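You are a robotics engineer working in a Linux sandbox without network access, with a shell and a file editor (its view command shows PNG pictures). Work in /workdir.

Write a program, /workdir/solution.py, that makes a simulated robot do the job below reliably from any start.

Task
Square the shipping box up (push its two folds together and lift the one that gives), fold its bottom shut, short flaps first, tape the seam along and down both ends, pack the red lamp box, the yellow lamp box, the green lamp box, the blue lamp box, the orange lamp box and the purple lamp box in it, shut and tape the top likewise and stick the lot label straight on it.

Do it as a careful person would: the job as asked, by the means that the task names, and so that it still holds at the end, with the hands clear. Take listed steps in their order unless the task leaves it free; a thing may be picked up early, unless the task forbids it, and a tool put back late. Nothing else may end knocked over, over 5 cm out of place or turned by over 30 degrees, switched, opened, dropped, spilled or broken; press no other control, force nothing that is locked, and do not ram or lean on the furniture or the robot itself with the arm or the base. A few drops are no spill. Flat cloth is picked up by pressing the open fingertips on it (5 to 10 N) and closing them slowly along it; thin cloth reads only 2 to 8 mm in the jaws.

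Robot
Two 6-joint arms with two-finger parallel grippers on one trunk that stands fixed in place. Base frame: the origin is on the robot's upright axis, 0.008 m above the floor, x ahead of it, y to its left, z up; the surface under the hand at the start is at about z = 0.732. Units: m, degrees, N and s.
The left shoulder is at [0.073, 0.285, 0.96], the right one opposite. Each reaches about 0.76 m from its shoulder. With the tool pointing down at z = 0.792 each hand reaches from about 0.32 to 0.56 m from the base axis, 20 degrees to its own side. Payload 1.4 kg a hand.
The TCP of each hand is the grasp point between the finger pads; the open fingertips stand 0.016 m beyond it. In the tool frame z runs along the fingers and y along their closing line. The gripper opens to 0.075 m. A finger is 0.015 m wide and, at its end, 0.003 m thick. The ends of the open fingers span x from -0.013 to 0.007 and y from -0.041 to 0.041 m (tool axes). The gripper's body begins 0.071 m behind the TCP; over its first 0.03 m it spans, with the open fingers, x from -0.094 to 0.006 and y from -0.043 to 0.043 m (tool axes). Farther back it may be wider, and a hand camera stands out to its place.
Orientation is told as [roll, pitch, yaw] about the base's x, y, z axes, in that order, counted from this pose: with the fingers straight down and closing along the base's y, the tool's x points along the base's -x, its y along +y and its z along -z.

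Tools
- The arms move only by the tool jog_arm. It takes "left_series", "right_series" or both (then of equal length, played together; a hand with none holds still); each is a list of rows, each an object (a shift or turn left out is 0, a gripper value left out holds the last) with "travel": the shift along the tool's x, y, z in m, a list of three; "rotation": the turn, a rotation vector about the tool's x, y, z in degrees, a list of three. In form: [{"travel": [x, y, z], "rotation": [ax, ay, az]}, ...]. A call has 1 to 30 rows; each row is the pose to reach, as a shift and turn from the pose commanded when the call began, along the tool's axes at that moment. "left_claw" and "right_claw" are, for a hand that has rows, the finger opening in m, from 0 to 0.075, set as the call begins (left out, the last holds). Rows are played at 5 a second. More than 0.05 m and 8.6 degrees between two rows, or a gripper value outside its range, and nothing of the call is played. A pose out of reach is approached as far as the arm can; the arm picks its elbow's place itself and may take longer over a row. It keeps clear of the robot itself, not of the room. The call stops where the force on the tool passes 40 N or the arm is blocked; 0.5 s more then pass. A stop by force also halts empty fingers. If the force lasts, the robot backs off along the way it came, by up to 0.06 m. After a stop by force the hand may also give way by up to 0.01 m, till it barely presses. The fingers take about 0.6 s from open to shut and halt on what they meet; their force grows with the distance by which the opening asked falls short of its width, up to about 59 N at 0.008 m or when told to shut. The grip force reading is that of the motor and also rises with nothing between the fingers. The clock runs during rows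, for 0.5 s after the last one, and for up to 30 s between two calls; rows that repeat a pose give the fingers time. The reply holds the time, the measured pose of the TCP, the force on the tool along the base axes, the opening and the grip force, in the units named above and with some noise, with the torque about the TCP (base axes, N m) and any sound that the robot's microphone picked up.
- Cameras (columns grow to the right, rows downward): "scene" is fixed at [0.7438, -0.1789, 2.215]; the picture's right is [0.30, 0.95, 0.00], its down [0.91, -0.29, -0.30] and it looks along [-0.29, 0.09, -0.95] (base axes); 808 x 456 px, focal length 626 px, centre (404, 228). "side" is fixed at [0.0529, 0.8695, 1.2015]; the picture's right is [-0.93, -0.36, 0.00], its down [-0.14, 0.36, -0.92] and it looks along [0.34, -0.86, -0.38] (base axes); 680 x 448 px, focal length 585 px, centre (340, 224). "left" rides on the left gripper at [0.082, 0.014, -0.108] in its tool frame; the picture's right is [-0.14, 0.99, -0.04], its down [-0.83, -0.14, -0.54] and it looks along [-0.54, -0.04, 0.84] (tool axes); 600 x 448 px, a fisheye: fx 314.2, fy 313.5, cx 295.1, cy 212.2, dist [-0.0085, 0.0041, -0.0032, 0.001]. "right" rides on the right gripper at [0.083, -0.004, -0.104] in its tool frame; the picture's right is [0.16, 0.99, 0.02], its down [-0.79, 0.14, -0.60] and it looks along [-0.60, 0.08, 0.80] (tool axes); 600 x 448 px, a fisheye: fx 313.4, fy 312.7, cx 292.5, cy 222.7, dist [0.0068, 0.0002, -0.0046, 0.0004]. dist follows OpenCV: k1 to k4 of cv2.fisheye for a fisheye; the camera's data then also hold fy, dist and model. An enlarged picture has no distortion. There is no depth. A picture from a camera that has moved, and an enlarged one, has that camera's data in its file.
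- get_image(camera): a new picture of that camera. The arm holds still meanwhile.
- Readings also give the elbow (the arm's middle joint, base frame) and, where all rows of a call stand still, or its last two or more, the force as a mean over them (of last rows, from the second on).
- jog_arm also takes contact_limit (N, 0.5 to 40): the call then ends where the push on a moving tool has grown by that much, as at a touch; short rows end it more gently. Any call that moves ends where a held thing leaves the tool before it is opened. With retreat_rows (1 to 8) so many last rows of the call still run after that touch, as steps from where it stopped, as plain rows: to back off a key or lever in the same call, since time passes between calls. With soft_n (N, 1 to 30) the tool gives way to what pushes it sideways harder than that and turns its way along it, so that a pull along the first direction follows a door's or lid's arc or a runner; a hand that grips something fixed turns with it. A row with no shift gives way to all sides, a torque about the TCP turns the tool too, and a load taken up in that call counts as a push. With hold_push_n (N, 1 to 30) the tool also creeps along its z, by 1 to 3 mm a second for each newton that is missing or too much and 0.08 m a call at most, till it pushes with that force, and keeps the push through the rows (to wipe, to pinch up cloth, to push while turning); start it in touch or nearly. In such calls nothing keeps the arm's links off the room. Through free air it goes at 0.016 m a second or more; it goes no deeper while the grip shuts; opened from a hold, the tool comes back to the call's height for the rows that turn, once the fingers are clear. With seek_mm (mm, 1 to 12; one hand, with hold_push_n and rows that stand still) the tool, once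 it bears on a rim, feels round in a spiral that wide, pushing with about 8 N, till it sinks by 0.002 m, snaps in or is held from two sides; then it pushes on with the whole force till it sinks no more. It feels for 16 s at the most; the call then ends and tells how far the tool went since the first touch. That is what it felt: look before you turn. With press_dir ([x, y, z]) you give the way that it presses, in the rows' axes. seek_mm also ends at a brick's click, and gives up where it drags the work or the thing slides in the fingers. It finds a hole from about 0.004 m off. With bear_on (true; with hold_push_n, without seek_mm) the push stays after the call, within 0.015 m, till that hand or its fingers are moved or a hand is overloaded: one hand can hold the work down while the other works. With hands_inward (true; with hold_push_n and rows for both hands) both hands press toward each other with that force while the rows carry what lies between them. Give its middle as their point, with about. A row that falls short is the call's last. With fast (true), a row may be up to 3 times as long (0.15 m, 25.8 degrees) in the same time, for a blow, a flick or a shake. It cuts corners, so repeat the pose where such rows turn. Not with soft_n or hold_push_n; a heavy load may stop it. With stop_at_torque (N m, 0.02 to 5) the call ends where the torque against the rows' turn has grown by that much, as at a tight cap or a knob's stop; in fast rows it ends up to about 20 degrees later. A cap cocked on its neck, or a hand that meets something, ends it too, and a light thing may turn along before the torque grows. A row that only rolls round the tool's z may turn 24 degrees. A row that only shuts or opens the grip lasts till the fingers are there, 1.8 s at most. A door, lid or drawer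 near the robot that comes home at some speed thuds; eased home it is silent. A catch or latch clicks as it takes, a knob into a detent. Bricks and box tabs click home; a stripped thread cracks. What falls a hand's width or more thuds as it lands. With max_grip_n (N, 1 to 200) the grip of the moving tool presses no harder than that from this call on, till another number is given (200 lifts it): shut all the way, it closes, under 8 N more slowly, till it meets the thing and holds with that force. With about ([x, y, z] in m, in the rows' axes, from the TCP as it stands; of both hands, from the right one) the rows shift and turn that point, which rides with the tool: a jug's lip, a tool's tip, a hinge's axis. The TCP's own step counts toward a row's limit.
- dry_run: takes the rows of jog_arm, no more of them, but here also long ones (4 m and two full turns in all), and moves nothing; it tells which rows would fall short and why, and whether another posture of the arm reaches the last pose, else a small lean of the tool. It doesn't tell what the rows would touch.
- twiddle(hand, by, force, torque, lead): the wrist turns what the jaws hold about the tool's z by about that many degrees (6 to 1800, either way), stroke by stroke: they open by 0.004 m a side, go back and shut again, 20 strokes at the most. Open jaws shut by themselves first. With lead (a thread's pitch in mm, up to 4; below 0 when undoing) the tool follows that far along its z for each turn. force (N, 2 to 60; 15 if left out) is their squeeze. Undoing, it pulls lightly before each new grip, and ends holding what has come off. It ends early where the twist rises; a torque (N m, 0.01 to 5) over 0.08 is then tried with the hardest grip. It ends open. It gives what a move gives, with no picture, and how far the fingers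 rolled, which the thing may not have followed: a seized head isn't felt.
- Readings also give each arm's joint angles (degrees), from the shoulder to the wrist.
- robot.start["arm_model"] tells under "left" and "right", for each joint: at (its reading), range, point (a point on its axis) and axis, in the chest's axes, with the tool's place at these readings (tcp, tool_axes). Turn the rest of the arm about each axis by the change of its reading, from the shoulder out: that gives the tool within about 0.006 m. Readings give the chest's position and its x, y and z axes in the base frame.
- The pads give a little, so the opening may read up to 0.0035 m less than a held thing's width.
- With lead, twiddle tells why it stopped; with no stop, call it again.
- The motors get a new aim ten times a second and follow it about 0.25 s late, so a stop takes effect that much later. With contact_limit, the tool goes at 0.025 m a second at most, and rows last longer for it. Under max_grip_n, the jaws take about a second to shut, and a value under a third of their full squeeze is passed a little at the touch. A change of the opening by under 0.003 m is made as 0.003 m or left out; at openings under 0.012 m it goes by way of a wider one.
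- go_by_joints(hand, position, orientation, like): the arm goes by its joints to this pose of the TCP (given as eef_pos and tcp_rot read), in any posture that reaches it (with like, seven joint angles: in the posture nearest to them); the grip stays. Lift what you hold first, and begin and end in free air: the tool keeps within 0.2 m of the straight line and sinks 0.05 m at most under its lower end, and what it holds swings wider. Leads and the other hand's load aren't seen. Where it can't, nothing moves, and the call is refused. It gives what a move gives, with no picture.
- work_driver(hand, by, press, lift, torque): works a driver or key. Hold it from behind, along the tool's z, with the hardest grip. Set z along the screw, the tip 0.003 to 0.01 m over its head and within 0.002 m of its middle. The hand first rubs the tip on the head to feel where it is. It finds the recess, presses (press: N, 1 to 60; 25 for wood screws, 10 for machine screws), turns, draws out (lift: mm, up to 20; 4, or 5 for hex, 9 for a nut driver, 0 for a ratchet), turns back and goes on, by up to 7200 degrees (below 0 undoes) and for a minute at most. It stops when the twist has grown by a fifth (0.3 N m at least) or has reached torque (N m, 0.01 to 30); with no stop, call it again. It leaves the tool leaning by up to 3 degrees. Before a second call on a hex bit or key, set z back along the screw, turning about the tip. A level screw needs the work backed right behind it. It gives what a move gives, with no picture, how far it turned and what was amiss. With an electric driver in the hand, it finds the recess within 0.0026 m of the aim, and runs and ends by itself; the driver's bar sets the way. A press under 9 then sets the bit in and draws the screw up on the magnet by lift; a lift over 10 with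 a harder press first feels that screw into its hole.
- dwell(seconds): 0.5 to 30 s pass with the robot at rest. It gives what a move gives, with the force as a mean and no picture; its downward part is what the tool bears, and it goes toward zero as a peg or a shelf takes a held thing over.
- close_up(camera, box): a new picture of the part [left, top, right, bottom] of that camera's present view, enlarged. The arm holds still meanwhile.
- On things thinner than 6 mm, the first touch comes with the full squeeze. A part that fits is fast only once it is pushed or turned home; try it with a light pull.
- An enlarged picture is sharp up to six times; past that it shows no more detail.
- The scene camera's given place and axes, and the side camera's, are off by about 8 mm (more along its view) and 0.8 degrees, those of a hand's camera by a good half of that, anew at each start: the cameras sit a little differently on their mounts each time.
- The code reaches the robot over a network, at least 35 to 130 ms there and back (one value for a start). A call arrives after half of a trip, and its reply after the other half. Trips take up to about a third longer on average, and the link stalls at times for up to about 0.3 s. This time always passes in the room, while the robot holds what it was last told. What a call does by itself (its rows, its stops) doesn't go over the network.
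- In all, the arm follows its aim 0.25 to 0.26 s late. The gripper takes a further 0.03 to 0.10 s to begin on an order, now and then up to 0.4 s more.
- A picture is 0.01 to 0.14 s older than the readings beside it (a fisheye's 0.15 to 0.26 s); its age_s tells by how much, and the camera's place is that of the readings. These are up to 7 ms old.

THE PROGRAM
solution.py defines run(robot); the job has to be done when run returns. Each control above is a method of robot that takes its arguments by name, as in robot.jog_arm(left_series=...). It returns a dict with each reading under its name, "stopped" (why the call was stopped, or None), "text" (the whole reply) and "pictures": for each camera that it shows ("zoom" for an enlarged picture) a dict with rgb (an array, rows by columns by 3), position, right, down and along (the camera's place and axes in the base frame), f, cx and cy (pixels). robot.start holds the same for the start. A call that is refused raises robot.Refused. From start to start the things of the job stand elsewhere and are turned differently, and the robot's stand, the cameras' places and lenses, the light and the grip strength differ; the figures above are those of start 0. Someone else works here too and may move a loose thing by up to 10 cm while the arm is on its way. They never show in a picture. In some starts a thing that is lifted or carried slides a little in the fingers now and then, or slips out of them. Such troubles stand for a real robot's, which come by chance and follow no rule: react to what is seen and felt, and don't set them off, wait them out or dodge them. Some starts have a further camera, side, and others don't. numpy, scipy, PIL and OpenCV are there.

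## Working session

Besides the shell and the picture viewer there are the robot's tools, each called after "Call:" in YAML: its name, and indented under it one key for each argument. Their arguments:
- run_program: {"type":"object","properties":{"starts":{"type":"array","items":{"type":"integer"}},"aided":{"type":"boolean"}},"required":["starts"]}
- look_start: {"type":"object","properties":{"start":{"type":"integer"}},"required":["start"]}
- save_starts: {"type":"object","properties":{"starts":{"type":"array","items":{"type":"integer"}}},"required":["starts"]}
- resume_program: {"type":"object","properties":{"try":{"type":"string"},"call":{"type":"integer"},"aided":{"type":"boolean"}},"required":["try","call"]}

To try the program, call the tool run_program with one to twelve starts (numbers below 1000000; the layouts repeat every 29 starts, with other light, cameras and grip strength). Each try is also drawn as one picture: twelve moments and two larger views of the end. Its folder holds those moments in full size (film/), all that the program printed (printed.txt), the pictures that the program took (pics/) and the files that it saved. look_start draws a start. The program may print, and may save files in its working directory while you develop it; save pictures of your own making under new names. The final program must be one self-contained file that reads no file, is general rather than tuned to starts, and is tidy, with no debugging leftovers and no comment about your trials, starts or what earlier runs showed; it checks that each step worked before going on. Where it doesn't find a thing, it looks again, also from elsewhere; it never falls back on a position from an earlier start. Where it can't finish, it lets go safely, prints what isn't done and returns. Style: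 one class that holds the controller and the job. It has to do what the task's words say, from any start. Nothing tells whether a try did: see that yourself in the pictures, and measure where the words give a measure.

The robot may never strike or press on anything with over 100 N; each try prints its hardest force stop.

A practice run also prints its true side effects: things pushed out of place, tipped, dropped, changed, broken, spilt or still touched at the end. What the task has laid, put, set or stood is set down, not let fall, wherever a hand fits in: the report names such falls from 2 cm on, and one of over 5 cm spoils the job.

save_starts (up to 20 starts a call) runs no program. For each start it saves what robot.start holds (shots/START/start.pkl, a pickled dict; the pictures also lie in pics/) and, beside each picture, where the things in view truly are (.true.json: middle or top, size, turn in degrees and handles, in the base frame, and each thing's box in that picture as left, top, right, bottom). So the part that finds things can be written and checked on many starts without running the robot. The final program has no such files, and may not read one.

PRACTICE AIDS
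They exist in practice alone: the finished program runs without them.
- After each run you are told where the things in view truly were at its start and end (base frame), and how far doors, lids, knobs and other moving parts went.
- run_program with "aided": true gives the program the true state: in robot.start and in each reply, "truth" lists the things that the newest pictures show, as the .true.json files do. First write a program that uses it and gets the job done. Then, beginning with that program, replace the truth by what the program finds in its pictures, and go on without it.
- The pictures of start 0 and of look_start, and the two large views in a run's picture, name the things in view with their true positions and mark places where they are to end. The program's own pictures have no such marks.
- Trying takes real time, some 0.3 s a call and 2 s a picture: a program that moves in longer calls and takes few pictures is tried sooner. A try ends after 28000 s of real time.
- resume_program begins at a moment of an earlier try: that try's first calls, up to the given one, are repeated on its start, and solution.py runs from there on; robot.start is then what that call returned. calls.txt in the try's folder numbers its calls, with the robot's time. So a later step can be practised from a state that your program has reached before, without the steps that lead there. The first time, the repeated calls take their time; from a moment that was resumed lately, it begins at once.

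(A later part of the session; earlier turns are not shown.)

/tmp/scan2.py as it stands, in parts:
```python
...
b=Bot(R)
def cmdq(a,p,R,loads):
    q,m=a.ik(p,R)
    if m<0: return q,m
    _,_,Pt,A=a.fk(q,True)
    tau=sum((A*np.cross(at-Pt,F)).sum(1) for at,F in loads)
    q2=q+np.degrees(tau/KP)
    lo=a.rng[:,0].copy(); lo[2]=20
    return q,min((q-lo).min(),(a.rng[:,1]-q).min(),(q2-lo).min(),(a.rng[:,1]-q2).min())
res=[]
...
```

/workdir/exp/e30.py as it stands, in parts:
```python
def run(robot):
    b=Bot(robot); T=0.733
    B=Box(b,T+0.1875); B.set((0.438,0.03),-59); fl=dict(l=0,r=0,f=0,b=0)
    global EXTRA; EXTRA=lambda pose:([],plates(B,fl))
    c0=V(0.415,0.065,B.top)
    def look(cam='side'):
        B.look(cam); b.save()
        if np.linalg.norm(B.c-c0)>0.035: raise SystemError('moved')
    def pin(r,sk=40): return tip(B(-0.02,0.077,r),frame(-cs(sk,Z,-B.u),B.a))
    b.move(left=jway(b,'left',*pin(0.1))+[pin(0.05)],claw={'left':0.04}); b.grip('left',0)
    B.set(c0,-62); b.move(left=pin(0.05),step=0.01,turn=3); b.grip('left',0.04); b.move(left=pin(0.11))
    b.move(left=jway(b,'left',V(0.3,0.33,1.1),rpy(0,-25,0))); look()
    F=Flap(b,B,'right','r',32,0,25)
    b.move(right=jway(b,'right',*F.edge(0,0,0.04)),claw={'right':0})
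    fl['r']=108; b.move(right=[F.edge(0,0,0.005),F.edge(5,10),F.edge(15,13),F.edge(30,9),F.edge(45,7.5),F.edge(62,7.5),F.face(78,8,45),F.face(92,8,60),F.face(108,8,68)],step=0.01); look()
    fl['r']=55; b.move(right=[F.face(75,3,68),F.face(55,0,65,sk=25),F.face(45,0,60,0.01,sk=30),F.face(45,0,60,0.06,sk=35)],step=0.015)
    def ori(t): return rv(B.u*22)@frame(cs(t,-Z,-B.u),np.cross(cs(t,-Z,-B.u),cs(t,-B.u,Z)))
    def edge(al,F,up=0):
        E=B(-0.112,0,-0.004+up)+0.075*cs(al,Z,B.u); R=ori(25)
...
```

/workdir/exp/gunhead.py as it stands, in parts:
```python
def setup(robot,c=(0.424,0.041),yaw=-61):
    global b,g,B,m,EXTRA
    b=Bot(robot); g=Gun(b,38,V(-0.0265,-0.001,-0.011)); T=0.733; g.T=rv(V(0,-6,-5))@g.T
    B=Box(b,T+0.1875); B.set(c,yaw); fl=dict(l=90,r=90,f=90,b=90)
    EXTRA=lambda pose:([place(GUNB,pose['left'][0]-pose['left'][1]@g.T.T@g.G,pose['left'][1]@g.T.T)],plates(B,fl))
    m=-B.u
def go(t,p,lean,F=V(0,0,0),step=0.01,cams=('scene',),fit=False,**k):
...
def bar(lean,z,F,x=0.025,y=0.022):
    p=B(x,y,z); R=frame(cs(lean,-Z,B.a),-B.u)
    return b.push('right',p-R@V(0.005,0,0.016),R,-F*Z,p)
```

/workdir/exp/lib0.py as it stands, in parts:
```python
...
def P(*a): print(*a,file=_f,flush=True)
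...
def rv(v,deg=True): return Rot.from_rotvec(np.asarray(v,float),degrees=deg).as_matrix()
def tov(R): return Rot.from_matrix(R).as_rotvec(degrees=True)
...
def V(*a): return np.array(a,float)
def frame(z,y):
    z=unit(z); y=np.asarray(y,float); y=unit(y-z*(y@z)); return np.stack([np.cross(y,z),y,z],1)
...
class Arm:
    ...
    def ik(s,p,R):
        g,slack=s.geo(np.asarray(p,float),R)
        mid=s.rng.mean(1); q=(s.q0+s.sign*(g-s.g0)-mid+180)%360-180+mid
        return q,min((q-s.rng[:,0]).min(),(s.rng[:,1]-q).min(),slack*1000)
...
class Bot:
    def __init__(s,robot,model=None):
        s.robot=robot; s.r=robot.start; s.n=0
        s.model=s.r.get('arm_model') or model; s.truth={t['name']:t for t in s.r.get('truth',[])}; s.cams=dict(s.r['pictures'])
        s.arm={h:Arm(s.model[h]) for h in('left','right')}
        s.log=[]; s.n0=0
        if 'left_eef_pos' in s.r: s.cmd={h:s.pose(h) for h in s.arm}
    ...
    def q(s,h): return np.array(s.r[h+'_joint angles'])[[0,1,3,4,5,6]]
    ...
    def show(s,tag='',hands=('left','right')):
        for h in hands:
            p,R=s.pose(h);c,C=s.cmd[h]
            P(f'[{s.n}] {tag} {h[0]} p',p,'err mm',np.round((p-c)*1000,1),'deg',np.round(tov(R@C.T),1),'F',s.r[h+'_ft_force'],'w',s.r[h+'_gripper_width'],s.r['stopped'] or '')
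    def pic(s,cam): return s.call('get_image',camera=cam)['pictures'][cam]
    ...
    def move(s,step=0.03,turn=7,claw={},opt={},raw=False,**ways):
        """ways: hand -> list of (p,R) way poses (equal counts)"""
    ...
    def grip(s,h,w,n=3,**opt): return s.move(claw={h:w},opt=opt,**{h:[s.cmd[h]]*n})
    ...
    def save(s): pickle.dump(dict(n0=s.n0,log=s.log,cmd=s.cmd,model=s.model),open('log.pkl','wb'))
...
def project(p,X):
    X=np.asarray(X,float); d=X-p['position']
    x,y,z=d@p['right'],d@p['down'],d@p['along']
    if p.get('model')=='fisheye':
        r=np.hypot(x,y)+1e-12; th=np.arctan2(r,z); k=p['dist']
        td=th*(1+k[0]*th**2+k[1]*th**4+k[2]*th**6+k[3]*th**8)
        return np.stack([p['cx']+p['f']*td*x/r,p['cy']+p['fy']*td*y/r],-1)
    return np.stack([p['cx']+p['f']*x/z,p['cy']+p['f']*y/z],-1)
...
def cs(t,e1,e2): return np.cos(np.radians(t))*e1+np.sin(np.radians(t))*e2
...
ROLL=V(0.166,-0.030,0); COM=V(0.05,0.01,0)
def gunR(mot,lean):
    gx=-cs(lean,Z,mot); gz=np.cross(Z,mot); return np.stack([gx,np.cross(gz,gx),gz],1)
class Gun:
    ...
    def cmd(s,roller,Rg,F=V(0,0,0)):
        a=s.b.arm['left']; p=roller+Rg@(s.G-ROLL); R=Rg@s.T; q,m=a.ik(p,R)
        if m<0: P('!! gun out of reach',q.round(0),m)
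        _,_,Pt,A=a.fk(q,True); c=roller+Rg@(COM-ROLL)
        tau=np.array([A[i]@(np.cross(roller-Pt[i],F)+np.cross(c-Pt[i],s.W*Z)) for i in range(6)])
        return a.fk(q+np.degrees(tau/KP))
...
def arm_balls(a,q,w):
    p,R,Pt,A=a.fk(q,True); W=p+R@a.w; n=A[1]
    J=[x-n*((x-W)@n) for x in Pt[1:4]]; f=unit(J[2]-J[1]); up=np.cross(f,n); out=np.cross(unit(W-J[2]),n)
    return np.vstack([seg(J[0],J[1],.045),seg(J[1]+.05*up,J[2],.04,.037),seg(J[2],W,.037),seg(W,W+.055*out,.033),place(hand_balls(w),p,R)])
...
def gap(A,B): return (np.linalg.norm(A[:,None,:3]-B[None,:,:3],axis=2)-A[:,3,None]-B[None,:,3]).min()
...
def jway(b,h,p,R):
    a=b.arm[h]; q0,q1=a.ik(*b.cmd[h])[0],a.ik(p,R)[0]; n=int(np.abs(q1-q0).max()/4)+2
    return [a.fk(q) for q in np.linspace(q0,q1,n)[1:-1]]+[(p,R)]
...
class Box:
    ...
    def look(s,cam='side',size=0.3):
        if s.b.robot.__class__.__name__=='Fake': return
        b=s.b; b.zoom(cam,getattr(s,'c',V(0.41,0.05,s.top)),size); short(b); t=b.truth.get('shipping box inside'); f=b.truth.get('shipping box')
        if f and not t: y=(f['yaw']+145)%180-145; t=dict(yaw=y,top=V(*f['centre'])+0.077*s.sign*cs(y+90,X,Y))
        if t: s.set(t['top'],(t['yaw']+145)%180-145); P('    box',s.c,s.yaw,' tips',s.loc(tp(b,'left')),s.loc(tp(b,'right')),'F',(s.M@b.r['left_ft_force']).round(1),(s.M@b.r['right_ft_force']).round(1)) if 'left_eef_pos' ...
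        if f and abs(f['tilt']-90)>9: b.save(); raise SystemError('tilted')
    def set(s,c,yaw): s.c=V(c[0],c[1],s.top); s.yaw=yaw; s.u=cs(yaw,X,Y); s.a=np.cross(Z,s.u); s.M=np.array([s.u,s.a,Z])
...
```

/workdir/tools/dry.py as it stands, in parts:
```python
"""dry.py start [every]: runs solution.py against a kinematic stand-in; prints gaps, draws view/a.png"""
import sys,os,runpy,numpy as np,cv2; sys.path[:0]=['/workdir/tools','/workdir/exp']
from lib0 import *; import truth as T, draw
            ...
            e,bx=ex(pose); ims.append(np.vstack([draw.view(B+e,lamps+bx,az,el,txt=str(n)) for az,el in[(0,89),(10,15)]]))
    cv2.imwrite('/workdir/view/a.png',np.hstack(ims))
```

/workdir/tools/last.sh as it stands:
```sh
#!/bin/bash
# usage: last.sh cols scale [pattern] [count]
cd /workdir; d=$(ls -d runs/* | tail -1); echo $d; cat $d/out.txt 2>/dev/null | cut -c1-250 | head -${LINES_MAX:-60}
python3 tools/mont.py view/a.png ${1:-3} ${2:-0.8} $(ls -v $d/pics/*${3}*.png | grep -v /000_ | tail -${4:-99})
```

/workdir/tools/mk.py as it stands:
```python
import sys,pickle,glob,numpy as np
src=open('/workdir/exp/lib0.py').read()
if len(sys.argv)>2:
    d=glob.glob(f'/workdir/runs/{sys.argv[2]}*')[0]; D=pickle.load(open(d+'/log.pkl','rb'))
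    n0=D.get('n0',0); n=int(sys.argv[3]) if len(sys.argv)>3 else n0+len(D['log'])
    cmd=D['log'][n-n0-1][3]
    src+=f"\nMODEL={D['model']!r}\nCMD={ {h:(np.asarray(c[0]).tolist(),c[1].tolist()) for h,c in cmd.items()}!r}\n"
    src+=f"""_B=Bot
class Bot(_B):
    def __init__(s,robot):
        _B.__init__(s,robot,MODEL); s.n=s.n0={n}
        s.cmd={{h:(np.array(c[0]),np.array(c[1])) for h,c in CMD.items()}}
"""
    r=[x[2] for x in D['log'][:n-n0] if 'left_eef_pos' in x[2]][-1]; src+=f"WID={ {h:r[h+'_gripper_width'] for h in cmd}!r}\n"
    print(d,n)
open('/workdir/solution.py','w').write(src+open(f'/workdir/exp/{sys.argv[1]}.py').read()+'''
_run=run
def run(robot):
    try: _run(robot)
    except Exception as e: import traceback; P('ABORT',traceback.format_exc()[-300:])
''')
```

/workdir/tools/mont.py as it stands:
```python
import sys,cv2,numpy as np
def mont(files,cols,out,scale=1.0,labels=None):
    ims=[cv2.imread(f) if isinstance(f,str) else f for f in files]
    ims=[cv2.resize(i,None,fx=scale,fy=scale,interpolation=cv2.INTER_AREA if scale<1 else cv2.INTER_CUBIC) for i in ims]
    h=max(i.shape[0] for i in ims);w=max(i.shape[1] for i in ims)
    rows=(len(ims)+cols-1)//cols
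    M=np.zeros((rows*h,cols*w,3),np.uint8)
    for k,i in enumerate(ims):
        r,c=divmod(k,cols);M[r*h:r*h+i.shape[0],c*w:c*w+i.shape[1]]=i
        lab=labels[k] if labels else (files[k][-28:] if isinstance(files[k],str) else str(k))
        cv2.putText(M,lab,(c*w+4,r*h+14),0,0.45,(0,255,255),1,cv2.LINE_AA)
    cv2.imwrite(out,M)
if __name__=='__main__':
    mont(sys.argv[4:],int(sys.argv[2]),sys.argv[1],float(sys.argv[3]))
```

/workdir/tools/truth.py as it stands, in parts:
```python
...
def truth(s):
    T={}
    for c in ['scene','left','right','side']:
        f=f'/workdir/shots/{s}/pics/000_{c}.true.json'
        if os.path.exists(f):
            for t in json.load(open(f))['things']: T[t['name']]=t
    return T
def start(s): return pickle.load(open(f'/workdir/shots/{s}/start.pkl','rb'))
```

```bash
cd /workdir && sed -e 's/c0=V(0.415,0.065,B.top)/c0=V(0.425,0.075,B.top)/' -e 's/B.set(c0,-62)/B.set(c0,-73)/' -e 's/>0.035/>0.05/' -e '$d' exp/e30.py > exp/e35.py && echo "    b.move(right=[bar(80,0.002,17,-0.03),bar(80,0.002,17,-0.01)],step=0.012); look()" >> exp/e35.py && python3 tools/mk.py e35 043 59 && KP=1e6 python3 tools/dry.py 3 2>&1 | head -40; python3 tools/dry.py 3 >/dev/null 2>&1; grep '!!' out.txt | head
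```

```text
/workdir/runs/043_start3 59
1 arms 316 lamps 116 margin 11 29 box 21 161 [ 20.  23.  81.  43.  66. -32.] [  0.   0. 110.  59.  90.   0.]
2 arms 326 lamps 116 margin 45 29 box 15 161 [ 20.  23.  81.  43.  66. -32.] [  0.   0. 110.  59.  90.   0.]
3 arms 333 lamps 116 margin 33 29 box 12 207 [ 14.  27.  74.  55.  57. -52.] [  0.   0. 110.  59.  90.   0.]
4 arms 349 lamps 116 margin 33 29 box 21 207 [ 14.  27.  74.  55.  57. -52.] [  0.   0. 110.  59.  90.   0.]
5 arms 354 lamps 116 margin 17 29 box 41 207 [ 14.  30.  56.  71.  57. -52.] [  0.   0. 110.  59.  90.   0.]
6 arms 374 lamps 116 margin 8 29 box 73 207 [ -8. -13.  89.  80.  87.  -7.] [  0.   0. 110.  59.  90.   0.]
7 arms 167 lamps 119 margin 8 2 box 184 46 [ -8. -13.  89.  80.  87.  -7.] [ 49.  51.  34.  86. 146.   5.]
8 arms 126 lamps 195 margin 8 2 box 184 4 [ -8. -13.  89.  80.  87.  -7.] [ 43.  59.  30.  81. 104.  20.]
9 arms 189 lamps 196 margin 8 2 box 184 -4 [ -8. -13.  89.  80.  87.  -7.] [ 47.  39.  44.  72. 117.  11.]
10 arms 51 lamps 208 margin 8 2 box 184 46 [ -8. -13.  89.  80.  87.  -7.] [ 51.  54.  24.  71.  79. 116.]
11 arms 53 lamps 210 margin 8 2 box 188 -13 [ -8. -13.  89.  80.  87.  -7.] [ 38.  34.  93.  17.  59. 113.]
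12 arms 43 lamps 213 margin 12 5 box 41 -13 [  9.  -5. 126.  -3.  59. -88.] [ 38.  34.  93.  17.  59. 113.]
13 arms 19 lamps 213 margin 29 5 box -8 -13 [ 15. -10. 146. -20.  64. -85.] [ 38.  34.  93.  17.  59. 113.]
14 arms 23 lamps 213 margin 25 5 box -12 -9 [ 16.  -9. 150. -25.  65. -84.] [ 29.  17.  92.  41.  54. 104.]
15 arms 71 lamps 213 margin 22 14 box -10 33 [ 16.  -4. 133.   7.  62. -70.] [ 29.  17.  92.  41.  54. 104.]
16 arms 63 lamps 213 margin 42 9 box 4 31 [ 16.  -4. 133.   7.  62. -70.] [ 44.  43.  36.  69. 105.  23.]
17 arms 44 lamps 194 margin 42 2 box 4 9 [ 16.  -4. 133.   7.  62. -70.] [43. 60. 24. 76. 99. 25.]
18 arms 46 lamps 194 margin 32 2 box 5 9 [ 12. -11. 130.  -1.  61. -86.] [43. 60. 24. 76. 99. 25.]
19 arms 48 lamps 194 margin 12 2 box 23 9 [  8.  12.  97.  76.  26. -28.] [43. 60. 24. 76. 99. 25.]
20 arms 39 lamps 194 margin 14 2 box 26 38 [  9.  16. 105.  47.  43. -38.] [43. 60. 24. 76. 99. 25.]
21 arms 37 lamps 192 margin 41 19 box 26 8 [  9.  16. 105.  47.  43. -38.] [ 53.  26. 123. -47. 126.   7.]
22 arms 55 lamps 192 margin 16 41 box 27 8 [  9.  14.  82.  72.  43. -38.] [ 53.  26. 123. -47. 126.   7.]
23 arms 74 lamps 192 margin 8 41 box 145 8 [ -8. -13.  89.  80.  87.  -7.] [ 53.  26. 123. -47. 126.   7.]
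24 arms 211 lamps 202 margin 8 42 box 234 8 [ -8. -13.  89.  80.  87.  -7.] [ 57.  29. 117. -44. 130.   8.]grep: out.txt: No such file or directory
```

```bash
cd /workdir && sed -i -e 's/c0=V(0.425,0.075,B.top)/c0=V(0.412,0.055,B.top)/' -e 's/B.set(c0,-73)/B.set(c0,-72)/' exp/e35.py && python3 tools/mk.py e35 043 59 && KP=1e6 python3 tools/dry.py 3 2>&1 | cut -c1-48 | paste - - | head -40
```

```text
/workdir/runs/043_start3 59
1 arms 316 lamps 116 margin 11 29 box 21 161 [ 2	2 arms 326 lamps 116 margin 45 29 box 15 161 [ 2
3 arms 328 lamps 116 margin 37 29 box 14 187 [ 1	4 arms 328 lamps 116 margin 37 29 box 21 187 [ 1
5 arms 333 lamps 116 margin 22 29 box 41 187 [ 1	6 arms 347 lamps 116 margin 8 29 box 71 187 [ -8
7 arms 184 lamps 119 margin 8 13 box 196 44 [ -8	8 arms 138 lamps 200 margin 8 2 box 196 4 [ -8. 
9 arms 207 lamps 207 margin 8 8 box 196 -4 [ -8.	10 arms 71 lamps 214 margin 8 2 box 196 46 [ -8.
11 arms 72 lamps 202 margin 8 2 box 204 -13 [ -8	12 arms 43 lamps 202 margin 12 7 box 41 -13 [ 14
13 arms 19 lamps 202 margin 27 7 box -8 -13 [ 21	14 arms 23 lamps 206 margin 23 7 box -12 -9 [ 22
15 arms 71 lamps 213 margin 21 18 box -10 33 [ 2	16 arms 64 lamps 213 margin 39 22 box 4 31 [ 21.
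17 arms 43 lamps 206 margin 39 13 box 4 9 [ 21. 	18 arms 46 lamps 206 margin 35 14 box 5 9 [ 17. 
19 arms 45 lamps 206 margin 24 14 box 24 9 [ 12.	20 arms 38 lamps 206 margin 24 14 box 26 38 [ 13
21 arms 37 lamps 171 margin 42 29 box 26 8 [ 13.	22 arms 55 lamps 171 margin 22 38 box 27 8 [ 13.
23 arms 76 lamps 171 margin 8 38 box 144 8 [ -8.	24 arms 229 lamps 181 margin 8 39 box 234 8 [ -8
```

Call:
resume_program:
  try: "043_start3"
  call: 59
  aided: true

```text
start 3: the program ran to its end; ended at 171 s after 34 calls; force stops 0; side effects: small carton back bottom is still touched; small carton front bottom is still touched; picture: runs/055_start3/film.png
truly, at the start (base frame, m): shipping box middle [0.472, 0.069, 0.735], turned -88.0 degrees; red lamp box middle [0.316, -0.224, 0.777], turned 42.0 degrees; shipping box inside top [0.423, 0.068, 0.811], turned -88.0 degrees; yellow lamp box middle [0.383, -0.257, 0.777], turned -160.0 degrees; green lamp box middle [0.384, -0.418, 0.777], turned -133.0 degrees; blue lamp box middle [0.371, -0.509, 0.777], turned 38.0 degrees; orange lamp box middle [0.493, -0.281, 0.777], turned 177.0 degrees; purple lamp box middle [0.378, -0.332, 0.777], turned -2.0 degrees; lot label middle [0.499, 0.501, 0.808], turned -67.0 degrees; shipping box front bottom flap middle [0.379, 0.066, 0.735], turned to 0.0 degrees (shut 90.0, open 0.0); shipping box back bottom flap middle [0.383, -0.083, 0.744], turned to 0.0 degrees (shut 90.0, open 0.0); shipping box left bottom flap middle [0.382, 0.102, 0.741], turned to 0.0 degrees (shut 90.0, open 0.0); shipping box back wall middle [0.477, -0.081, 0.744], turned to 178.0 degrees (shut 90.0, open 0.0); shipping box left wall middle [0.471, 0.104, 0.741],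 turned to 2.0 degrees (shut 90.0, open 0.0); shipping box back top flap middle [0.57, -0.078, 0.744], turned to 0.0 degrees (shut 90.0, open 0.0); shipping box left top flap middle [0.561, 0.107, 0.741], turned to 0.0 degrees (shut 90.0, open 0.0)
truly, at the end (base frame, m): shipping box middle [0.345, 0.01, 0.864], turned -71.0 degrees; red lamp box middle [0.316, -0.224, 0.777], turned 42.0 degrees; shipping box inside top [0.418, 0.035, 0.914], turned -71.0 degrees; yellow lamp box middle [0.383, -0.257, 0.777], turned -160.0 degrees; green lamp box middle [0.384, -0.418, 0.777], turned -133.0 degrees; blue lamp box middle [0.371, -0.509, 0.777], turned 38.0 degrees; orange lamp box middle [0.493, -0.281, 0.777], turned 177.0 degrees; purple lamp box middle [0.378, -0.332, 0.777], turned -2.0 degrees; lot label middle [0.499, 0.501, 0.808], turned -67.0 degrees; shipping box back bottom flap middle [0.456, 0.042, 0.92], turned to 90.3 degrees (shut 90.0, open 0.0); shipping box right bottom flap middle [0.444, -0.037, 0.916], turned to 90.0 degrees (shut 90.0, open 0.0); shipping box front bottom flap middle [0.381, 0.022, 0.922], turned to 87.0 degrees (shut 90.0, open 0.0); shipping box back wall middle [0.492, 0.054, 0.864], turned to 92.4 degrees (shut 90.0, open 0.0); shipping box left bottom flap middle [0.393, 0.101, 0.916], turned to 90.0 degrees (shut 90.0, open 0.0); shipping box right wall middle [0.455, -0.074, 0.864], turned to 87.6 degrees (shut 90.0, open 0.0); shipping box left wall middle [0.382, 0.138, 0.864], turned to 87.6 degrees (shut 90.0, open 0.0)
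truly, parts that move: shipping box front bottom flap turns from 90 (shut) to 0 (open) degrees: 0 at the start, -9.2 to 90.3 on the way, 87 at the end; shipping box back bottom flap turns from 90 (shut) to 0 (open) degrees: 0 at the start, -2 to 90.3 on the way, 90.3 at the end; shipping box left bottom flap turns from 90 (shut) to 0 (open) degrees: 0 at the start, 0 to 91.9 on the way, 90 at the end; shipping box back wall turns from 90 (shut) to 0 (open) degrees: 178 at the start, 89.8 to 178 on the way, 92.4 at the end; shipping box left wall turns from 90 (shut) to 0 (open) degrees: 2 at the start, 2 to 90.2 on the way, 87.6 at the end; shipping box back top flap turns from 90 (shut) to 0 (open) degrees: 0 at the start, 0 to 0 on the way, 0 at the end; shipping box left top flap turns from 90 (shut) to 0 (open) degrees: 0 at the start, 0 to 0.2 on the way, 0.2 at the end; shipping box right bottom flap turns from 90 (shut) to 0 (open) degrees: -0 at the start, -0 to 116.3 on the way, 90 at the end
```

```bash
cd /workdir && tools/last.sh 4 0.5 zoom 11 | cut -c1-150
```

```text
runs/055_start3
  [67] [0.341, 0.018, 0.864] -72.0 90 th [90.2, 90.2] fb=0.0 lb=-0.0 rb=-0.0 rt=-0.0
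    box [0.414  0.041  0.9205] -72.0  tips [-0.3087 -0.0091  0.1646] [ 0.2987 -0.1805  0.0128] F [-0.2 -0.2 -0.2] [-0.6  0.2  0.2]
!! push out of reach right [ 49.  57.  33.  86. 125.  20.] -12.487089908090013
  [70] [0.34, 0.019, 0.864] -72.0 90 th [89.9, 90.1] bb=-2.0 fb=0.0 ft=1.2 rb=116.3 rt=-0.0
    box [0.413  0.042  0.9205] -72.0  tips [-0.3073 -0.0083  0.1646] [ 0.068   0.004  -0.0144] F [0.3 0.2 0.1] [-3.5  7.1  6.9]
!! push out of reach right [ 50.  37.  54.  58.  79. 116.] -2.0035196306961325
!! push out of reach right [ 50.  36.  65.  49.  79. 116.] -2.0035196306961325
!! push out of reach right [ 49.  35.  68.  47.  78. 116.] -1.3994417952097251
!! push out of reach right [ 48.  33.  72.  45.  78. 116.] -0.17872855942238175
  [74] [0.339, 0.018, 0.864] -73.0 90 th [87.4, 92.6] bb=-2.0 fb=0.0 lb=91.6 lt=0.2 rb=102.6
    box [0.412  0.041  0.9205] -73.0  tips [-0.3079 -0.0124  0.1646] [-0.0658 -0.0033  0.003 ] F [ 0.5  0.8 -0.5] [-1.2 -0.3  6.3]
  [77] [0.339, 0.018, 0.864] -73.0 90 th [87.4, 92.6] bb=39.4 fb=0.0 lb=91.9 lt=0.2 rb=102.7
    box [0.412  0.041  0.9205] -73.0  tips [-0.0742  0.0481  0.0344] [-0.0656 -0.0034  0.0027] F [-3.7 -1.3 10.5] [-0.8  1.3  6.7]
  [79] [0.34, 0.013, 0.864] -71.0 90 th [87.4, 92.6] bb=54.8 fb=-9.2 lb=85.6 rb=88.8
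    box [0.413  0.037  0.9205] -71.0  tips [-0.075   0.0355  0.0174] [ 0.0133 -0.0401  0.0997] F [-0.8  2.1 13.7] [-0.4  1.1 -1.7]
  [81] [0.337, 0.007, 0.864] -71.0 90 th [87.6, 92.4] bb=90.0 fb=-0.8 lb=89.7 lt=0.2 rb=89.7
    box [0.41   0.032  0.9205] -71.0  tips [-0.0809  0.0236 -0.0118] [ 0.0093 -0.0355  0.1   ] F [1.9 4.  5.6] [ 0.   0.6 -0.9]
  [85] [0.337, 0.007, 0.864] -71.0 90 th [92.4, 87.6] bb=90.3 fb=-0.8 lb=90.0 rb=90.0
    box [0.41   0.032  0.9205] -71.0  tips [-0.0701  0.0769  0.1092] [0.0232 0.0262 0.0049] F [ 0.1 -2.2 -1.5] [ 0.   1.3 12.5]
  [88] [0.337, 0.007, 0.864] -71.0 90 th [87.6, 92.4] bb=90.3 fb=90.3 lb=90.0 rb=90.0
    box [0.41   0.032  0.9205] -71.0  tips [-0.0757 -0.0326 -0.0032] [0.0232 0.0265 0.005 ] F [-0.4 -1.   8.8] [ 0.3  1.4 11.6]
  [93] [0.345, 0.01, 0.864] -71.0 90 th [92.4, 87.6] bb=90.3 fb=87.0 lb=90.0 rb=90.0
    box [0.418  0.035  0.9205] -71.0  tips [-0.3147 -0.0059  0.164 ] [0.0215 0.0176 0.008 ] F [ 0.4 -0.1  0.1] [ 2.1  0.3 18.4]
```

```bash
cd /workdir; sed -i -e "s/b=Bot(robot); g=Gun(b,38,V(-0.0265,-0.001,-0.011)); T=0.733; g.T=rv(V(0,-6,-5))@g.T/b=Bot(robot); g=Gun(b,32,V(-0.0265,0,-0.004)); T=0.733; g.T=g.T@rv(Z*180)/" -e "s/c=(0.424,0.041),yaw=-61/c=(0.418,0.035),yaw=-71/" exp/gunhead.py && cat exp/gunhead.py - > exp/e36.py <<'E'
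def run(robot):
    setup(robot); T0=g.T
    b.move(right=[bar(80,0.002,14,-0.05),bar(80,0.002,17,-0.02)],step=0.012); B.look()
    gx=cs(5,X,Y); H=V(0.3548,0.319,0.762)+0.036*gx-0.006*Z; R=rv(Z*3)@g.T
    b.move(left=jway(b,'left',H+0.2*Z,R)+[(H+0.08*Z,R)],claw={'left':0.05}); b.move(left=(H,R),step=0.015); b.grip('left',0); b.show('grip',['left'])
    b.move(left=(H+0.25*Z,R))
    b.move(left=jway(b,'left',*g.cmd(B(-0.15,0.10,0.08),gunR(m,40))))
    b.move(left=[g.cmd(B(0.0,0.10,0.06),gunR(m,35)),g.cmd(B(0.15,0.08,0.04),gunR(m,35))])
    go('above',B(0.16,0,0.0),25,step=0.02,cams=('scene','side'),fit=True); P(g.G,tov(g.T@T0.T)); b.pic('left'); b.save()
E
python3 tools/mk.py e36 055 93 && KP=1e6 python3 tools/dry.py 3 2>&1 | head -40
```

```text
/workdir/runs/055_start3 93
1 arms 156 lamps 123 margin 8 40 box 165 -39 [ -8. -13.  89.  80.  87.  -7.] [ 55.  24. 127. -48. 126.   7.]
2 arms 22 lamps 192 margin 7 40 box -22 8 [ -6. -18. 122.  47.  88. 111.] [ 55.  24. 127. -48. 126.   7.]
3 arms 65 lamps 192 margin 1 40 box 13 8 [-29.  18. 139.  13.  52. 117.] [ 55.  24. 127. -48. 126.   7.]
4 arms 145 lamps 192 margin 1 40 box 53 8 [-29.  37. 140.  -7.  52. 117.] [ 55.  24. 127. -48. 126.   7.]
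5 arms 179 lamps 192 margin 1 40 box 53 8 [-29.  37. 140.  -7.  52. 117.] [ 55.  24. 127. -48. 126.   7.]
6 arms 130 lamps 192 margin 1 40 box 53 8 [-29.  -3. 117.  56.  52. 117.] [ 55.  24. 127. -48. 126.   7.]
7 arms 63 lamps 192 margin 5 40 box 51 8 [-10. -19. 103.  30.  78.  39.] [ 55.  24. 127. -48. 126.   7.]
8 arms 62 lamps 192 margin 53 40 box 31 8 [ 40.  21.  66.  34. 125.  59.] [ 55.  24. 127. -48. 126.   7.]
9 arms 63 lamps 143 margin 31 40 box 33 8 [ 53.  30.  54.  51. 137.  65.] [ 55.  24. 127. -48. 126.   7.]
```

```bash
cd /workdir; sed -n '1,/^res=/p' /tmp/scan2.py > /tmp/scan4.py && cat >> /tmp/scan4.py <<'E'
for beta in(20,30,38,45):
  T=rv(Y*-beta)@frame(-Z,Y); G=V(-0.027,0,-0.006)
  for x,y,yaw in itertools.product((0.40,0.44),(0,0.04,0.08,0.12),(-80,-72,-64,-56)):
    out=[]
    for top in(0.9205,0.852):
      B=Box(b,top); B.set((x,y),yaw); m=-B.u; ms=[];gs=[]
      for p,lean,F,ub in ((B(.135,0,-.045),21,3*m,-.01),(B(.12,0,.025),24,0*Z,-.01),(B(.09,0,.017),20,-12*Z,-.01),(B(0,0,.017),30,-12*Z,None),(B(-.1,0,.017),35,-8*Z,.03),(B(-.135,0,-.05),50,-3*m,.03),(B(-.15,0,-.05),30,0*m,.03)):
        Rg=gunR(m,lean); a=b.arm['left']; q,mg=cmdq(a,p+Rg@(G-ROLL),Rg@T,[(p,F),(p+Rg@(COM-ROLL),4*Z)]); ms.append(mg)
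        if ub is not None and mg>-5:
            Rr=frame(cs(80,-Z,B.a),-B.u); qr,mr=b.arm['right'].ik(B(ub,.022,.002)-Rr@V(.005,0,.016),Rr)
            gs.append(gap(arm_balls(a,q,.022),arm_balls(b.arm['right'],qr,.0))*1000)
      out+=[min(ms[:3]),min(ms[3:]),min(gs or [0])]
    res.append((min(out[0],out[1],out[3],out[4],out[2]/2,out[5]/2),beta,x,y,yaw,np.round(out)))
res.sort(key=lambda r:-r[0])
for r in res[:25]: print(round(r[0],1),*r[1:])
E
python3 /tmp/scan4.py
```

```text
3.5 20 0.4 0.04 -56 [ 6.  7. 25. 13.  7.  7.]
2.8 30 0.4 0.04 -56 [ 6. 17. 22. 23.  3. 14.]
1.8 38 0.4 0.04 -56 [ 4. 17. 25. 23.  2. 25.]
1.7 45 0.4 0.04 -56 [ 2. 18. 32. 21.  2. 32.]
0.3 20 0.44 0.04 -56 [14. 11. 24. 14.  0. 17.]
-0.1 20 0.44 0 -64 [14.  5. 25. 14. -0.  1.]
-0.2 45 0.4 0 -64 [ 4. 14. 32. 22. -0. 20.]
-0.9 38 0.44 0.04 -56 [ 2. 14. 24. 23. -1. 24.]
-1.1 45 0.4 0.04 -64 [14.  2. 33. 19. -1. 24.]
-1.2 45 0.44 0.08 -56 [12.  4. 31. 19. -1. 31.]
-1.2 30 0.44 0.04 -56 [ 9. 12. 21. 24. -1. 21.]
-1.3 30 0.44 0 -64 [ 8.  8. 22. 16. -1. 10.]
-1.3 38 0.44 0 -64 [-1.  8. 25. 17. -1. 22.]
-1.8 38 0.4 0.08 -56 [14.  9. 25. 25. -2. 25.]
-2.0 38 0.4 0 -64 [ 8. 13. 26. 23. -2. 11.]
-2.1 45 0.44 0.04 -64 [13. -2. 32. 13. -2. 32.]
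-2.4 45 0.44 0.04 -56 [-2. 16. 31. 22.  0. 31.]
-3.0 30 0.4 0 -64 [13. 11. 23. 23. -3.  1.]
-3.5 20 0.4 0 -64 [14.  9. 20. 14. -2. -7.]
-3.7 38 0.44 0.04 -64 [13. -1. 26. 13. -4. 25.]
-4.1 30 0.4 0.08 -56 [18. 12. 22. 24. -4. 21.]
-4.2 38 0.44 0.08 -56 [17.  9. 25. 19. -4. 25.]
-4.3 45 0.4 0 -72 [13. -4. 34. 13. -4. 10.]
-4.3 38 0.4 0 -72 [12. -3. 23. 12. -4. -1.]
-4.3 38 0.4 0.04 -64 [19.  7. 26. 19. -4. 14.]
```

```bash
cd /workdir && cat tools/truth.py tools/cam.py | head -60; cat > /tmp/ortho.py <<'E'
import sys,pickle,cv2,numpy as np
sys.path.insert(0,'/workdir/exp'); sys.path.insert(0,'/workdir/tools')
from lib0 import *
from truth import truth,start
ims=[]
S=220
for s in range(29):
    st=start(s); t=truth(s); z=t['shipping box']['centre'][2]; p=st['pictures']['scene']
    xs=0.85-np.arange(int(0.75*S))/S; ys=0.72-np.arange(int(1.44*S))/S
    G=np.stack(np.broadcast_arrays(xs[:,None],ys[None,:],z),-1); uv=project(p,G).astype(np.float32)
    im=cv2.remap(p['rgb'][...,::-1],uv[...,0],uv[...,1],cv2.INTER_AREA); im=np.clip(im*1.3,0,255).astype(np.uint8)
    px=lambda q:(int((0.72-q[1])*S),int((0.85-q[0])*S))
    B=Box(None,0);B.set((0.41,0.05),-58)
    cv2.polylines(im,[np.array([px(B(a*.114,b*.079,0)) for a,b in((1,1),(1,-1),(-1,-1),(-1,1))])],True,(0,0,255))
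    cv2.putText(im,str(s),(2,14),0,0.5,(0,255,255)); ims.append(im)
ims.append(ims[0]*0)
cv2.imwrite('/workdir/view/a.png',np.vstack([np.hstack(ims[i:i+5]) for i in range(0,30,5)]))
E
python3 /tmp/ortho.py
```

```text
import json,pickle,numpy as np,os
def truth(s):
    T={}
    for c in ['scene','left','right','side']:
        f=f'/workdir/shots/{s}/pics/000_{c}.true.json'
        if os.path.exists(f):
            for t in json.load(open(f))['things']: T[t['name']]=t
    return T
def start(s): return pickle.load(open(f'/workdir/shots/{s}/start.pkl','rb'))
import numpy as np, cv2, json
def load(png):
    p=json.load(open(png[:-4]+'.json'))
    p={k:(np.array(v) if isinstance(v,list) else v) for k,v in p.items()}
    p['rgb']=cv2.imread(png)[:,:,::-1].copy()
    return p
def project(p,X):
    X=np.asarray(X,float); d=X-p['position']
    x,y,z=d@p['right'],d@p['down'],d@p['along']
    if p.get('model')=='fisheye':
        r=np.hypot(x,y)+1e-12; th=np.arctan2(r,z); k=p['dist']
        td=th*(1+k[0]*th**2+k[1]*th**4+k[2]*th**6+k[3]*th**8)
        return np.stack([p['cx']+p['f']*td*x/r,p['cy']+p['fy']*td*y/r],-1)
    return np.stack([p['cx']+p['f']*x/z,p['cy']+p['f']*y/z],-1)
def ray(p,uv):
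    uv=np.asarray(uv,float)
    a=(uv[...,0]-p['cx'])/p['f']; b=(uv[...,1]-p['cy'])/p.get('fy',p['f'])
    if p.get('model')=='fisheye':
        td=np.hypot(a,b)+1e-12; th=td.copy(); k=p['dist']
        for _ in range(8): th=td/(1+k[0]*th**2+k[1]*th**4+k[2]*th**6+k[3]*th**8)
        a,b,c=a/td*np.sin(th),b/td*np.sin(th),np.cos(th)
    else: c=np.ones_like(a)
    d=a[...,None]*p['right']+b[...,None]*p['down']+c[...,None]*p['along']
    return d/np.linalg.norm(d,axis=-1,keepdims=True)
def onz(p,uv,z):
    d=ray(p,uv); return p['position']+d*((z-p['position'][2])/d[...,2])[...,None]
def topview(p,z,x0=0.15,x1=0.95,y0=-0.75,y1=0.8,res=0.003):
    xs=np.arange(x1,x0,-res); ys=np.arange(y1,y0,-res)
    G=np.stack(list(np.meshgrid(xs,ys,indexing='ij'))+[np.full((len(xs),len(ys)),z)],-1)
    uv=project(p,G).astype(np.float32)
    return cv2.remap(p['rgb'],uv[...,0],uv[...,1],cv2.INTER_LINEAR)Traceback (most recent call last):
  File "/tmp/ortho.py", line 8, in <module>
    st=start(s); t=truth(s); z=t['shipping box']['centre'][2]; p=st['pictures']['scene']
                               ~^^^^^^^^^^^^^^^^
KeyError: 'shipping box'
```

View /workdir/view/a.png

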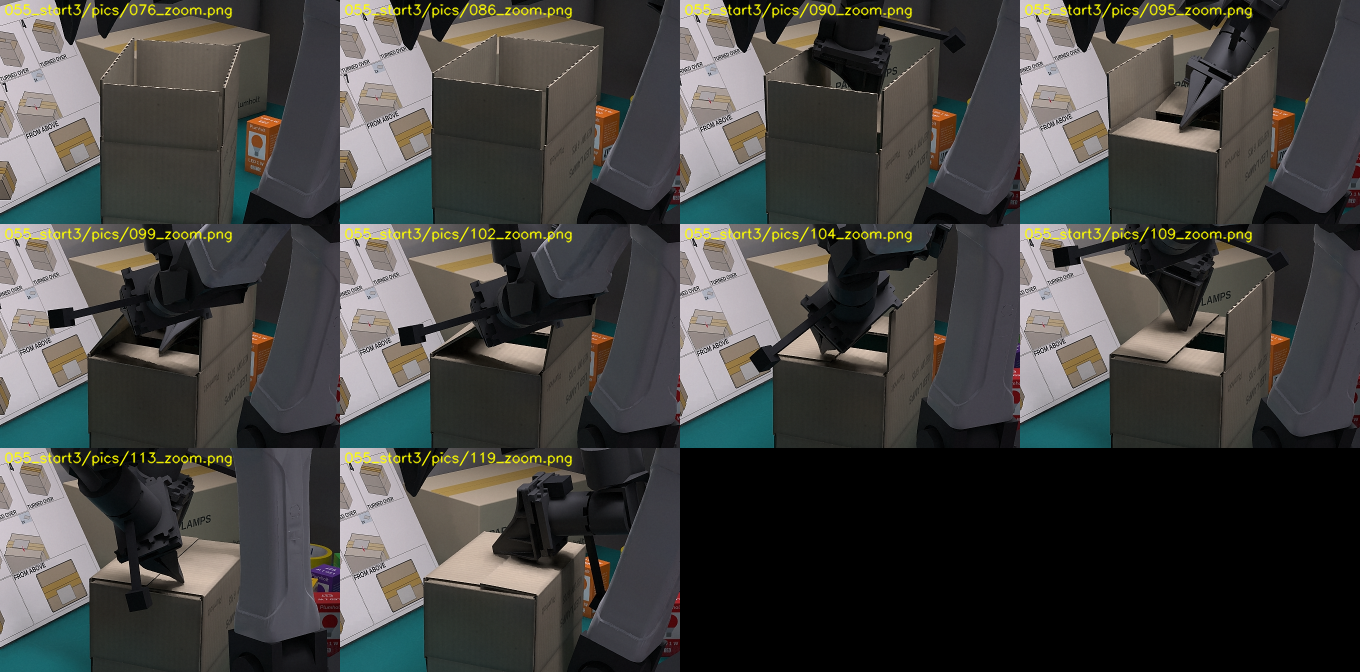

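```bash
cd /workdir && sed -i "s/z=t\['shipping box'\]\['centre'\]\[2\]/z=0.74/" /tmp/ortho.py && python3 /tmp/ortho.py
```

```text
(no output)
```

View /workdir/view/a.png

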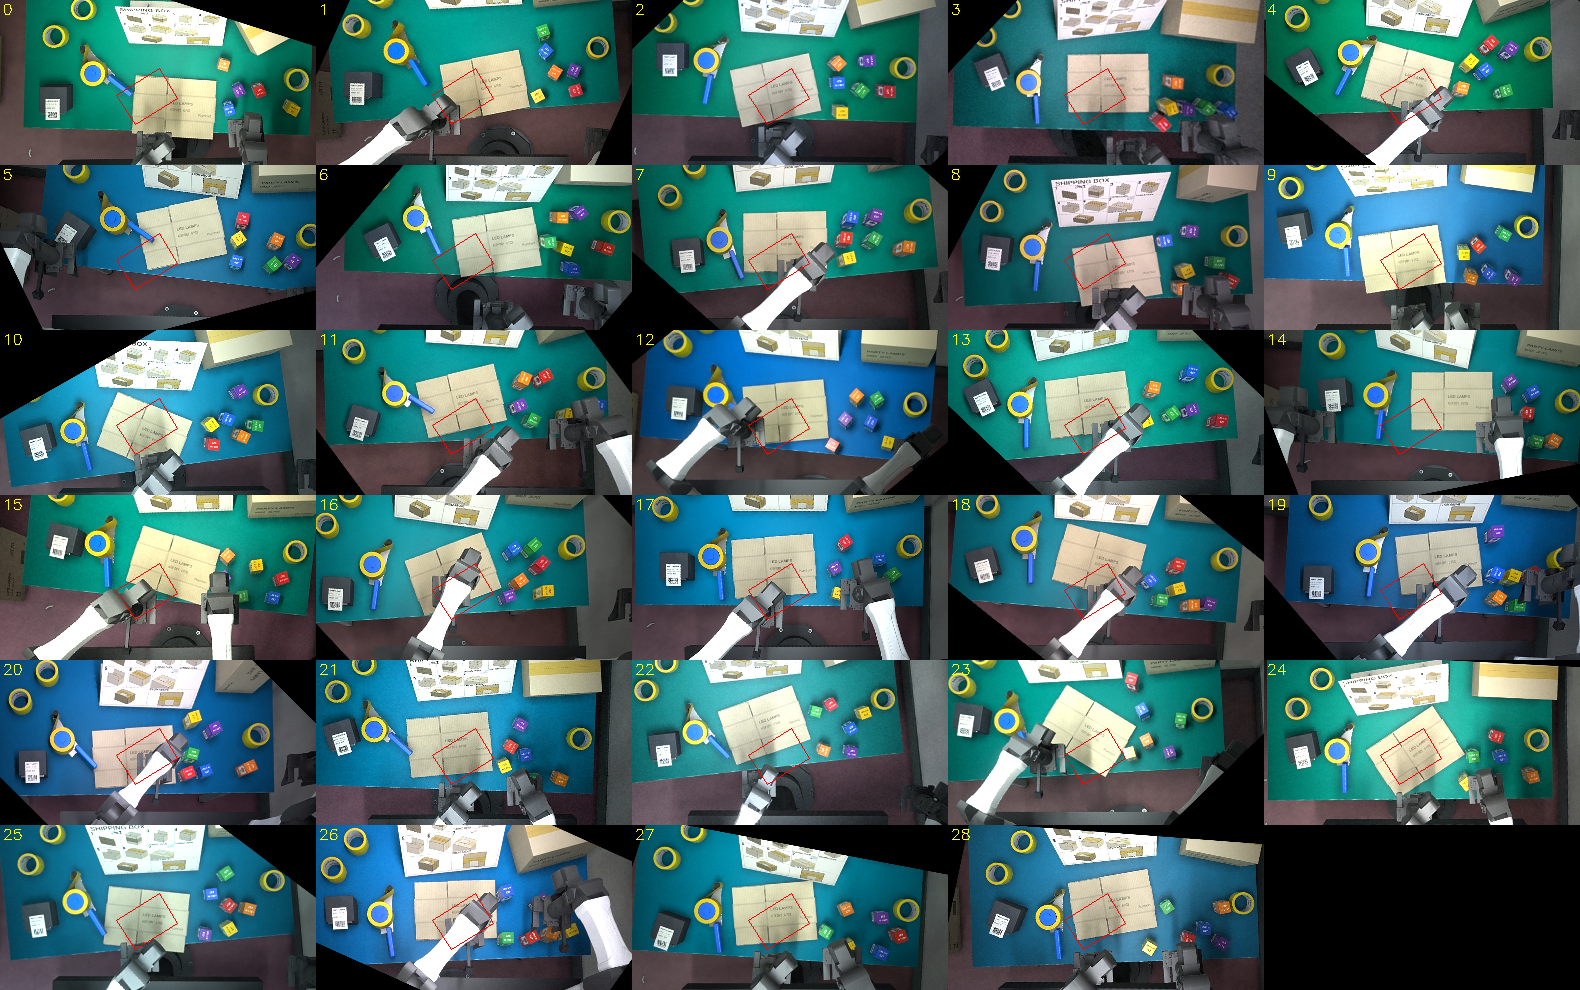

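```bash
cd /workdir; cp /tmp/ortho.py tools/; sed -n '1,/^res=/p' /tmp/scan2.py > /tmp/scan5.py && cat >> /tmp/scan5.py <<'E'
for flip in(0,1):
 res=[]
 for beta in(10,20,30,40):
  T=rv(Y*-beta)@frame(-Z,Y)@rv(Z*180*flip); G=V(-0.024,0,-0.006)
  for x,y,yaw in itertools.product((0.48,),(-0.04,0,0.04,0.08),(-88,-80,-72,-64,-56)):
    out=[]
    for top in(0.9275,0.859):
      B=Box(b,top); B.set((x,y),yaw); m=-B.u; ms=[];gs=[]
      for p,leans,F,ub in ((B(.135,0,-.045),(22,),3*m,-.01),(B(.12,0,.025),(22,28),0*Z,-.01),(B(.09,0,.017),(22,),-12*Z,-.01),(B(0,0,.017),(25,35),-12*Z,None),(B(-.1,0,.017),(30,40),-8*Z,.03),(B(-.135,0,-.05),(45,),-3*m,.03),(B(-.15,0,-.05),(30,),0*m,.03)):
        best=[]
        for lean in leans:
          Rg=gunR(m,lean); a=b.arm['left']; best.append(cmdq(a,p+Rg@(G-ROLL),Rg@T,[(p,F),(p+Rg@(COM-ROLL),4*Z)]))
        q,mg=max(best,key=lambda t:t[1]); ms.append(mg)
        if ub is not None and mg>-5:
            Rr=frame(cs(80,-Z,B.a),-B.u); qr,mr=b.arm['right'].ik(B(ub,.022,.002)-Rr@V(.005,0,.016),Rr)
            gs.append(gap(arm_balls(a,q,.022),arm_balls(b.arm['right'],qr,.0))*1000)
      out+=[min(ms[:3]),min(ms[3:]),min(gs or [0])]
    res.append((min(out[0],out[1],out[3],out[4],out[2]/2,out[5]/2),beta,x,y,yaw,np.round(out)))
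 res.sort(key=lambda r:-r[0])
 for r in res[:10]: print(flip,round(r[0],1),*r[1:])
E
python3 /tmp/scan5.py
```

```text
0 3.0 20 0.48 0.04 -56 [ 3.  9. 15. 15.  9. 20.]
0 2.1 30 0.48 0.08 -56 [13.  2. 16. 13.  2. 16.]
0 1.8 40 0.48 0.08 -56 [14.  2. 20. 14.  2. 20.]
0 -1.1 20 0.48 0.08 -56 [ 9. -1. 21.  9. -1. 21.]
0 -1.7 10 0.48 0.04 -56 [ 5. -0. -3.  5. -0.  5.]
0 -2.1 30 0.48 0.04 -56 [-2. 11. 15. 18.  8. 15.]
0 -2.3 30 0.48 0 -64 [-2.  1. 16. 10.  1. 16.]
0 -3.2 20 0.48 0 -64 [ 6. -3. 17.  6. -3.  5.]
0 -5.7 40 0.48 0.04 -64 [ 8. -6. 20.  8. -6. 20.]
0 -6.0 30 0.48 0.04 -64 [ 6. -6. 17.  6. -6. 17.]
1 21.3 40 0.48 0.08 -72 [24. 42. 43. 42. 29. 43.]
1 17.6 30 0.48 0.04 -80 [39. 39. 35. 46. 27. 35.]
1 17.5 30 0.48 0.08 -80 [44. 41. 35. 49. 30. 35.]
1 17.2 40 0.48 0.04 -80 [24. 48. 38. 43. 37. 34.]
1 17.2 20 0.48 0.08 -80 [40. 32. 34. 40. 21. 34.]
1 17.1 30 0.48 0 -80 [31. 38. 34. 43. 26. 34.]
1 16.8 30 0.48 0.08 -72 [38. 33. 34. 42. 20. 34.]
1 16.7 20 0.48 0.04 -80 [37. 30. 33. 37. 19. 33.]
1 16.5 30 0.48 0.04 -72 [32. 32. 33. 40. 19. 33.]
1 16.2 20 0.48 0 -80 [34. 30. 32. 34. 19. 32.]
```

```bash
cd /workdir && sed -n '1,/^res=/p' /tmp/scan2.py > /tmp/scan6.py && cat >> /tmp/scan6.py <<'E'
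a=b.arm['left']
for beta in(20,32,40):
  T=rv(Y*-beta)@frame(-Z,Y)@rv(Z*180)
  for x,y in((.35,.3),(.45,.35),(.45,.25),(.55,.35),(.55,.25),(.62,.3)):
    ok=[yaw for yaw in range(-180,180,5) if a.ik(V(x,y,.76),rv(Z*yaw)@T)[1]>3 and a.ik(V(x,y,.84),rv(Z*yaw)@T)[1]>3]
    seg_=np.split(ok,np.where(np.diff(ok)>5)[0]+1) if ok else []
    print(beta,x,y,[(int(s[0]),int(s[-1])) for s in seg_])
sys.path.insert(0,'/workdir/tools')
from truth import truth
T=rv(Y*-32)@frame(-Z,Y)@rv(Z*180)
for s in range(29):
    t=truth(s); g=[v for k,v in t.items() if 'gun' in k][0]; h=V(*g['handles'][0]); gx=cs(g['yaw'],X,Y); G=h+0.037*gx
    print(s,G.round(2),g['yaw'],a.ik(G,rv(Z*g['yaw'])@T)[0].round(0)[5],t['lot label']['centre'],t['lot label']['yaw'])
E
python3 /tmp/scan6.py
```

```text
20 0.35 0.3 [(-180, -50), (50, 175)]
20 0.45 0.35 [(-135, -50), (65, 150)]
20 0.45 0.25 [(-150, -65), (50, 135)]
20 0.55 0.35 [(-90, -50), (65, 100)]
20 0.55 0.25 [(-100, -65), (50, 90)]
20 0.62 0.3 [(-65, -60), (60, 65)]
32 0.35 0.3 [(-180, -45), (45, 175)]
32 0.45 0.35 [(-110, -45), (60, 125)]
32 0.45 0.25 [(-125, -60), (45, 110)]
32 0.55 0.35 [(-85, -50), (65, 95)]
32 0.55 0.25 [(-95, -65), (50, 85)]
32 0.62 0.3 [(-70, -60), (60, 70)]
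40 0.35 0.3 [(-140, -45), (45, 140)]
40 0.45 0.35 [(-100, -45), (60, 115)]
40 0.45 0.25 [(-115, -60), (45, 100)]
40 0.55 0.35 [(-80, -50), (65, 95)]
40 0.55 0.25 [(-95, -65), (50, 80)]
40 0.62 0.3 [(-70, -60), (60, 70)]Traceback (most recent call last):
  File "/tmp/scan6.py", line 29, in <module>
    t=truth(s); g=[v for k,v in t.items() if 'gun' in k][0]; h=V(*g['handles'][0]); gx=cs(g['yaw'],X,Y); G=h+0.037*gx
                  ~~~~~~~~~~~~~~~~~~~~~~~~~~~~~~~~~~~~~~^^^
IndexError: list index out of range
```

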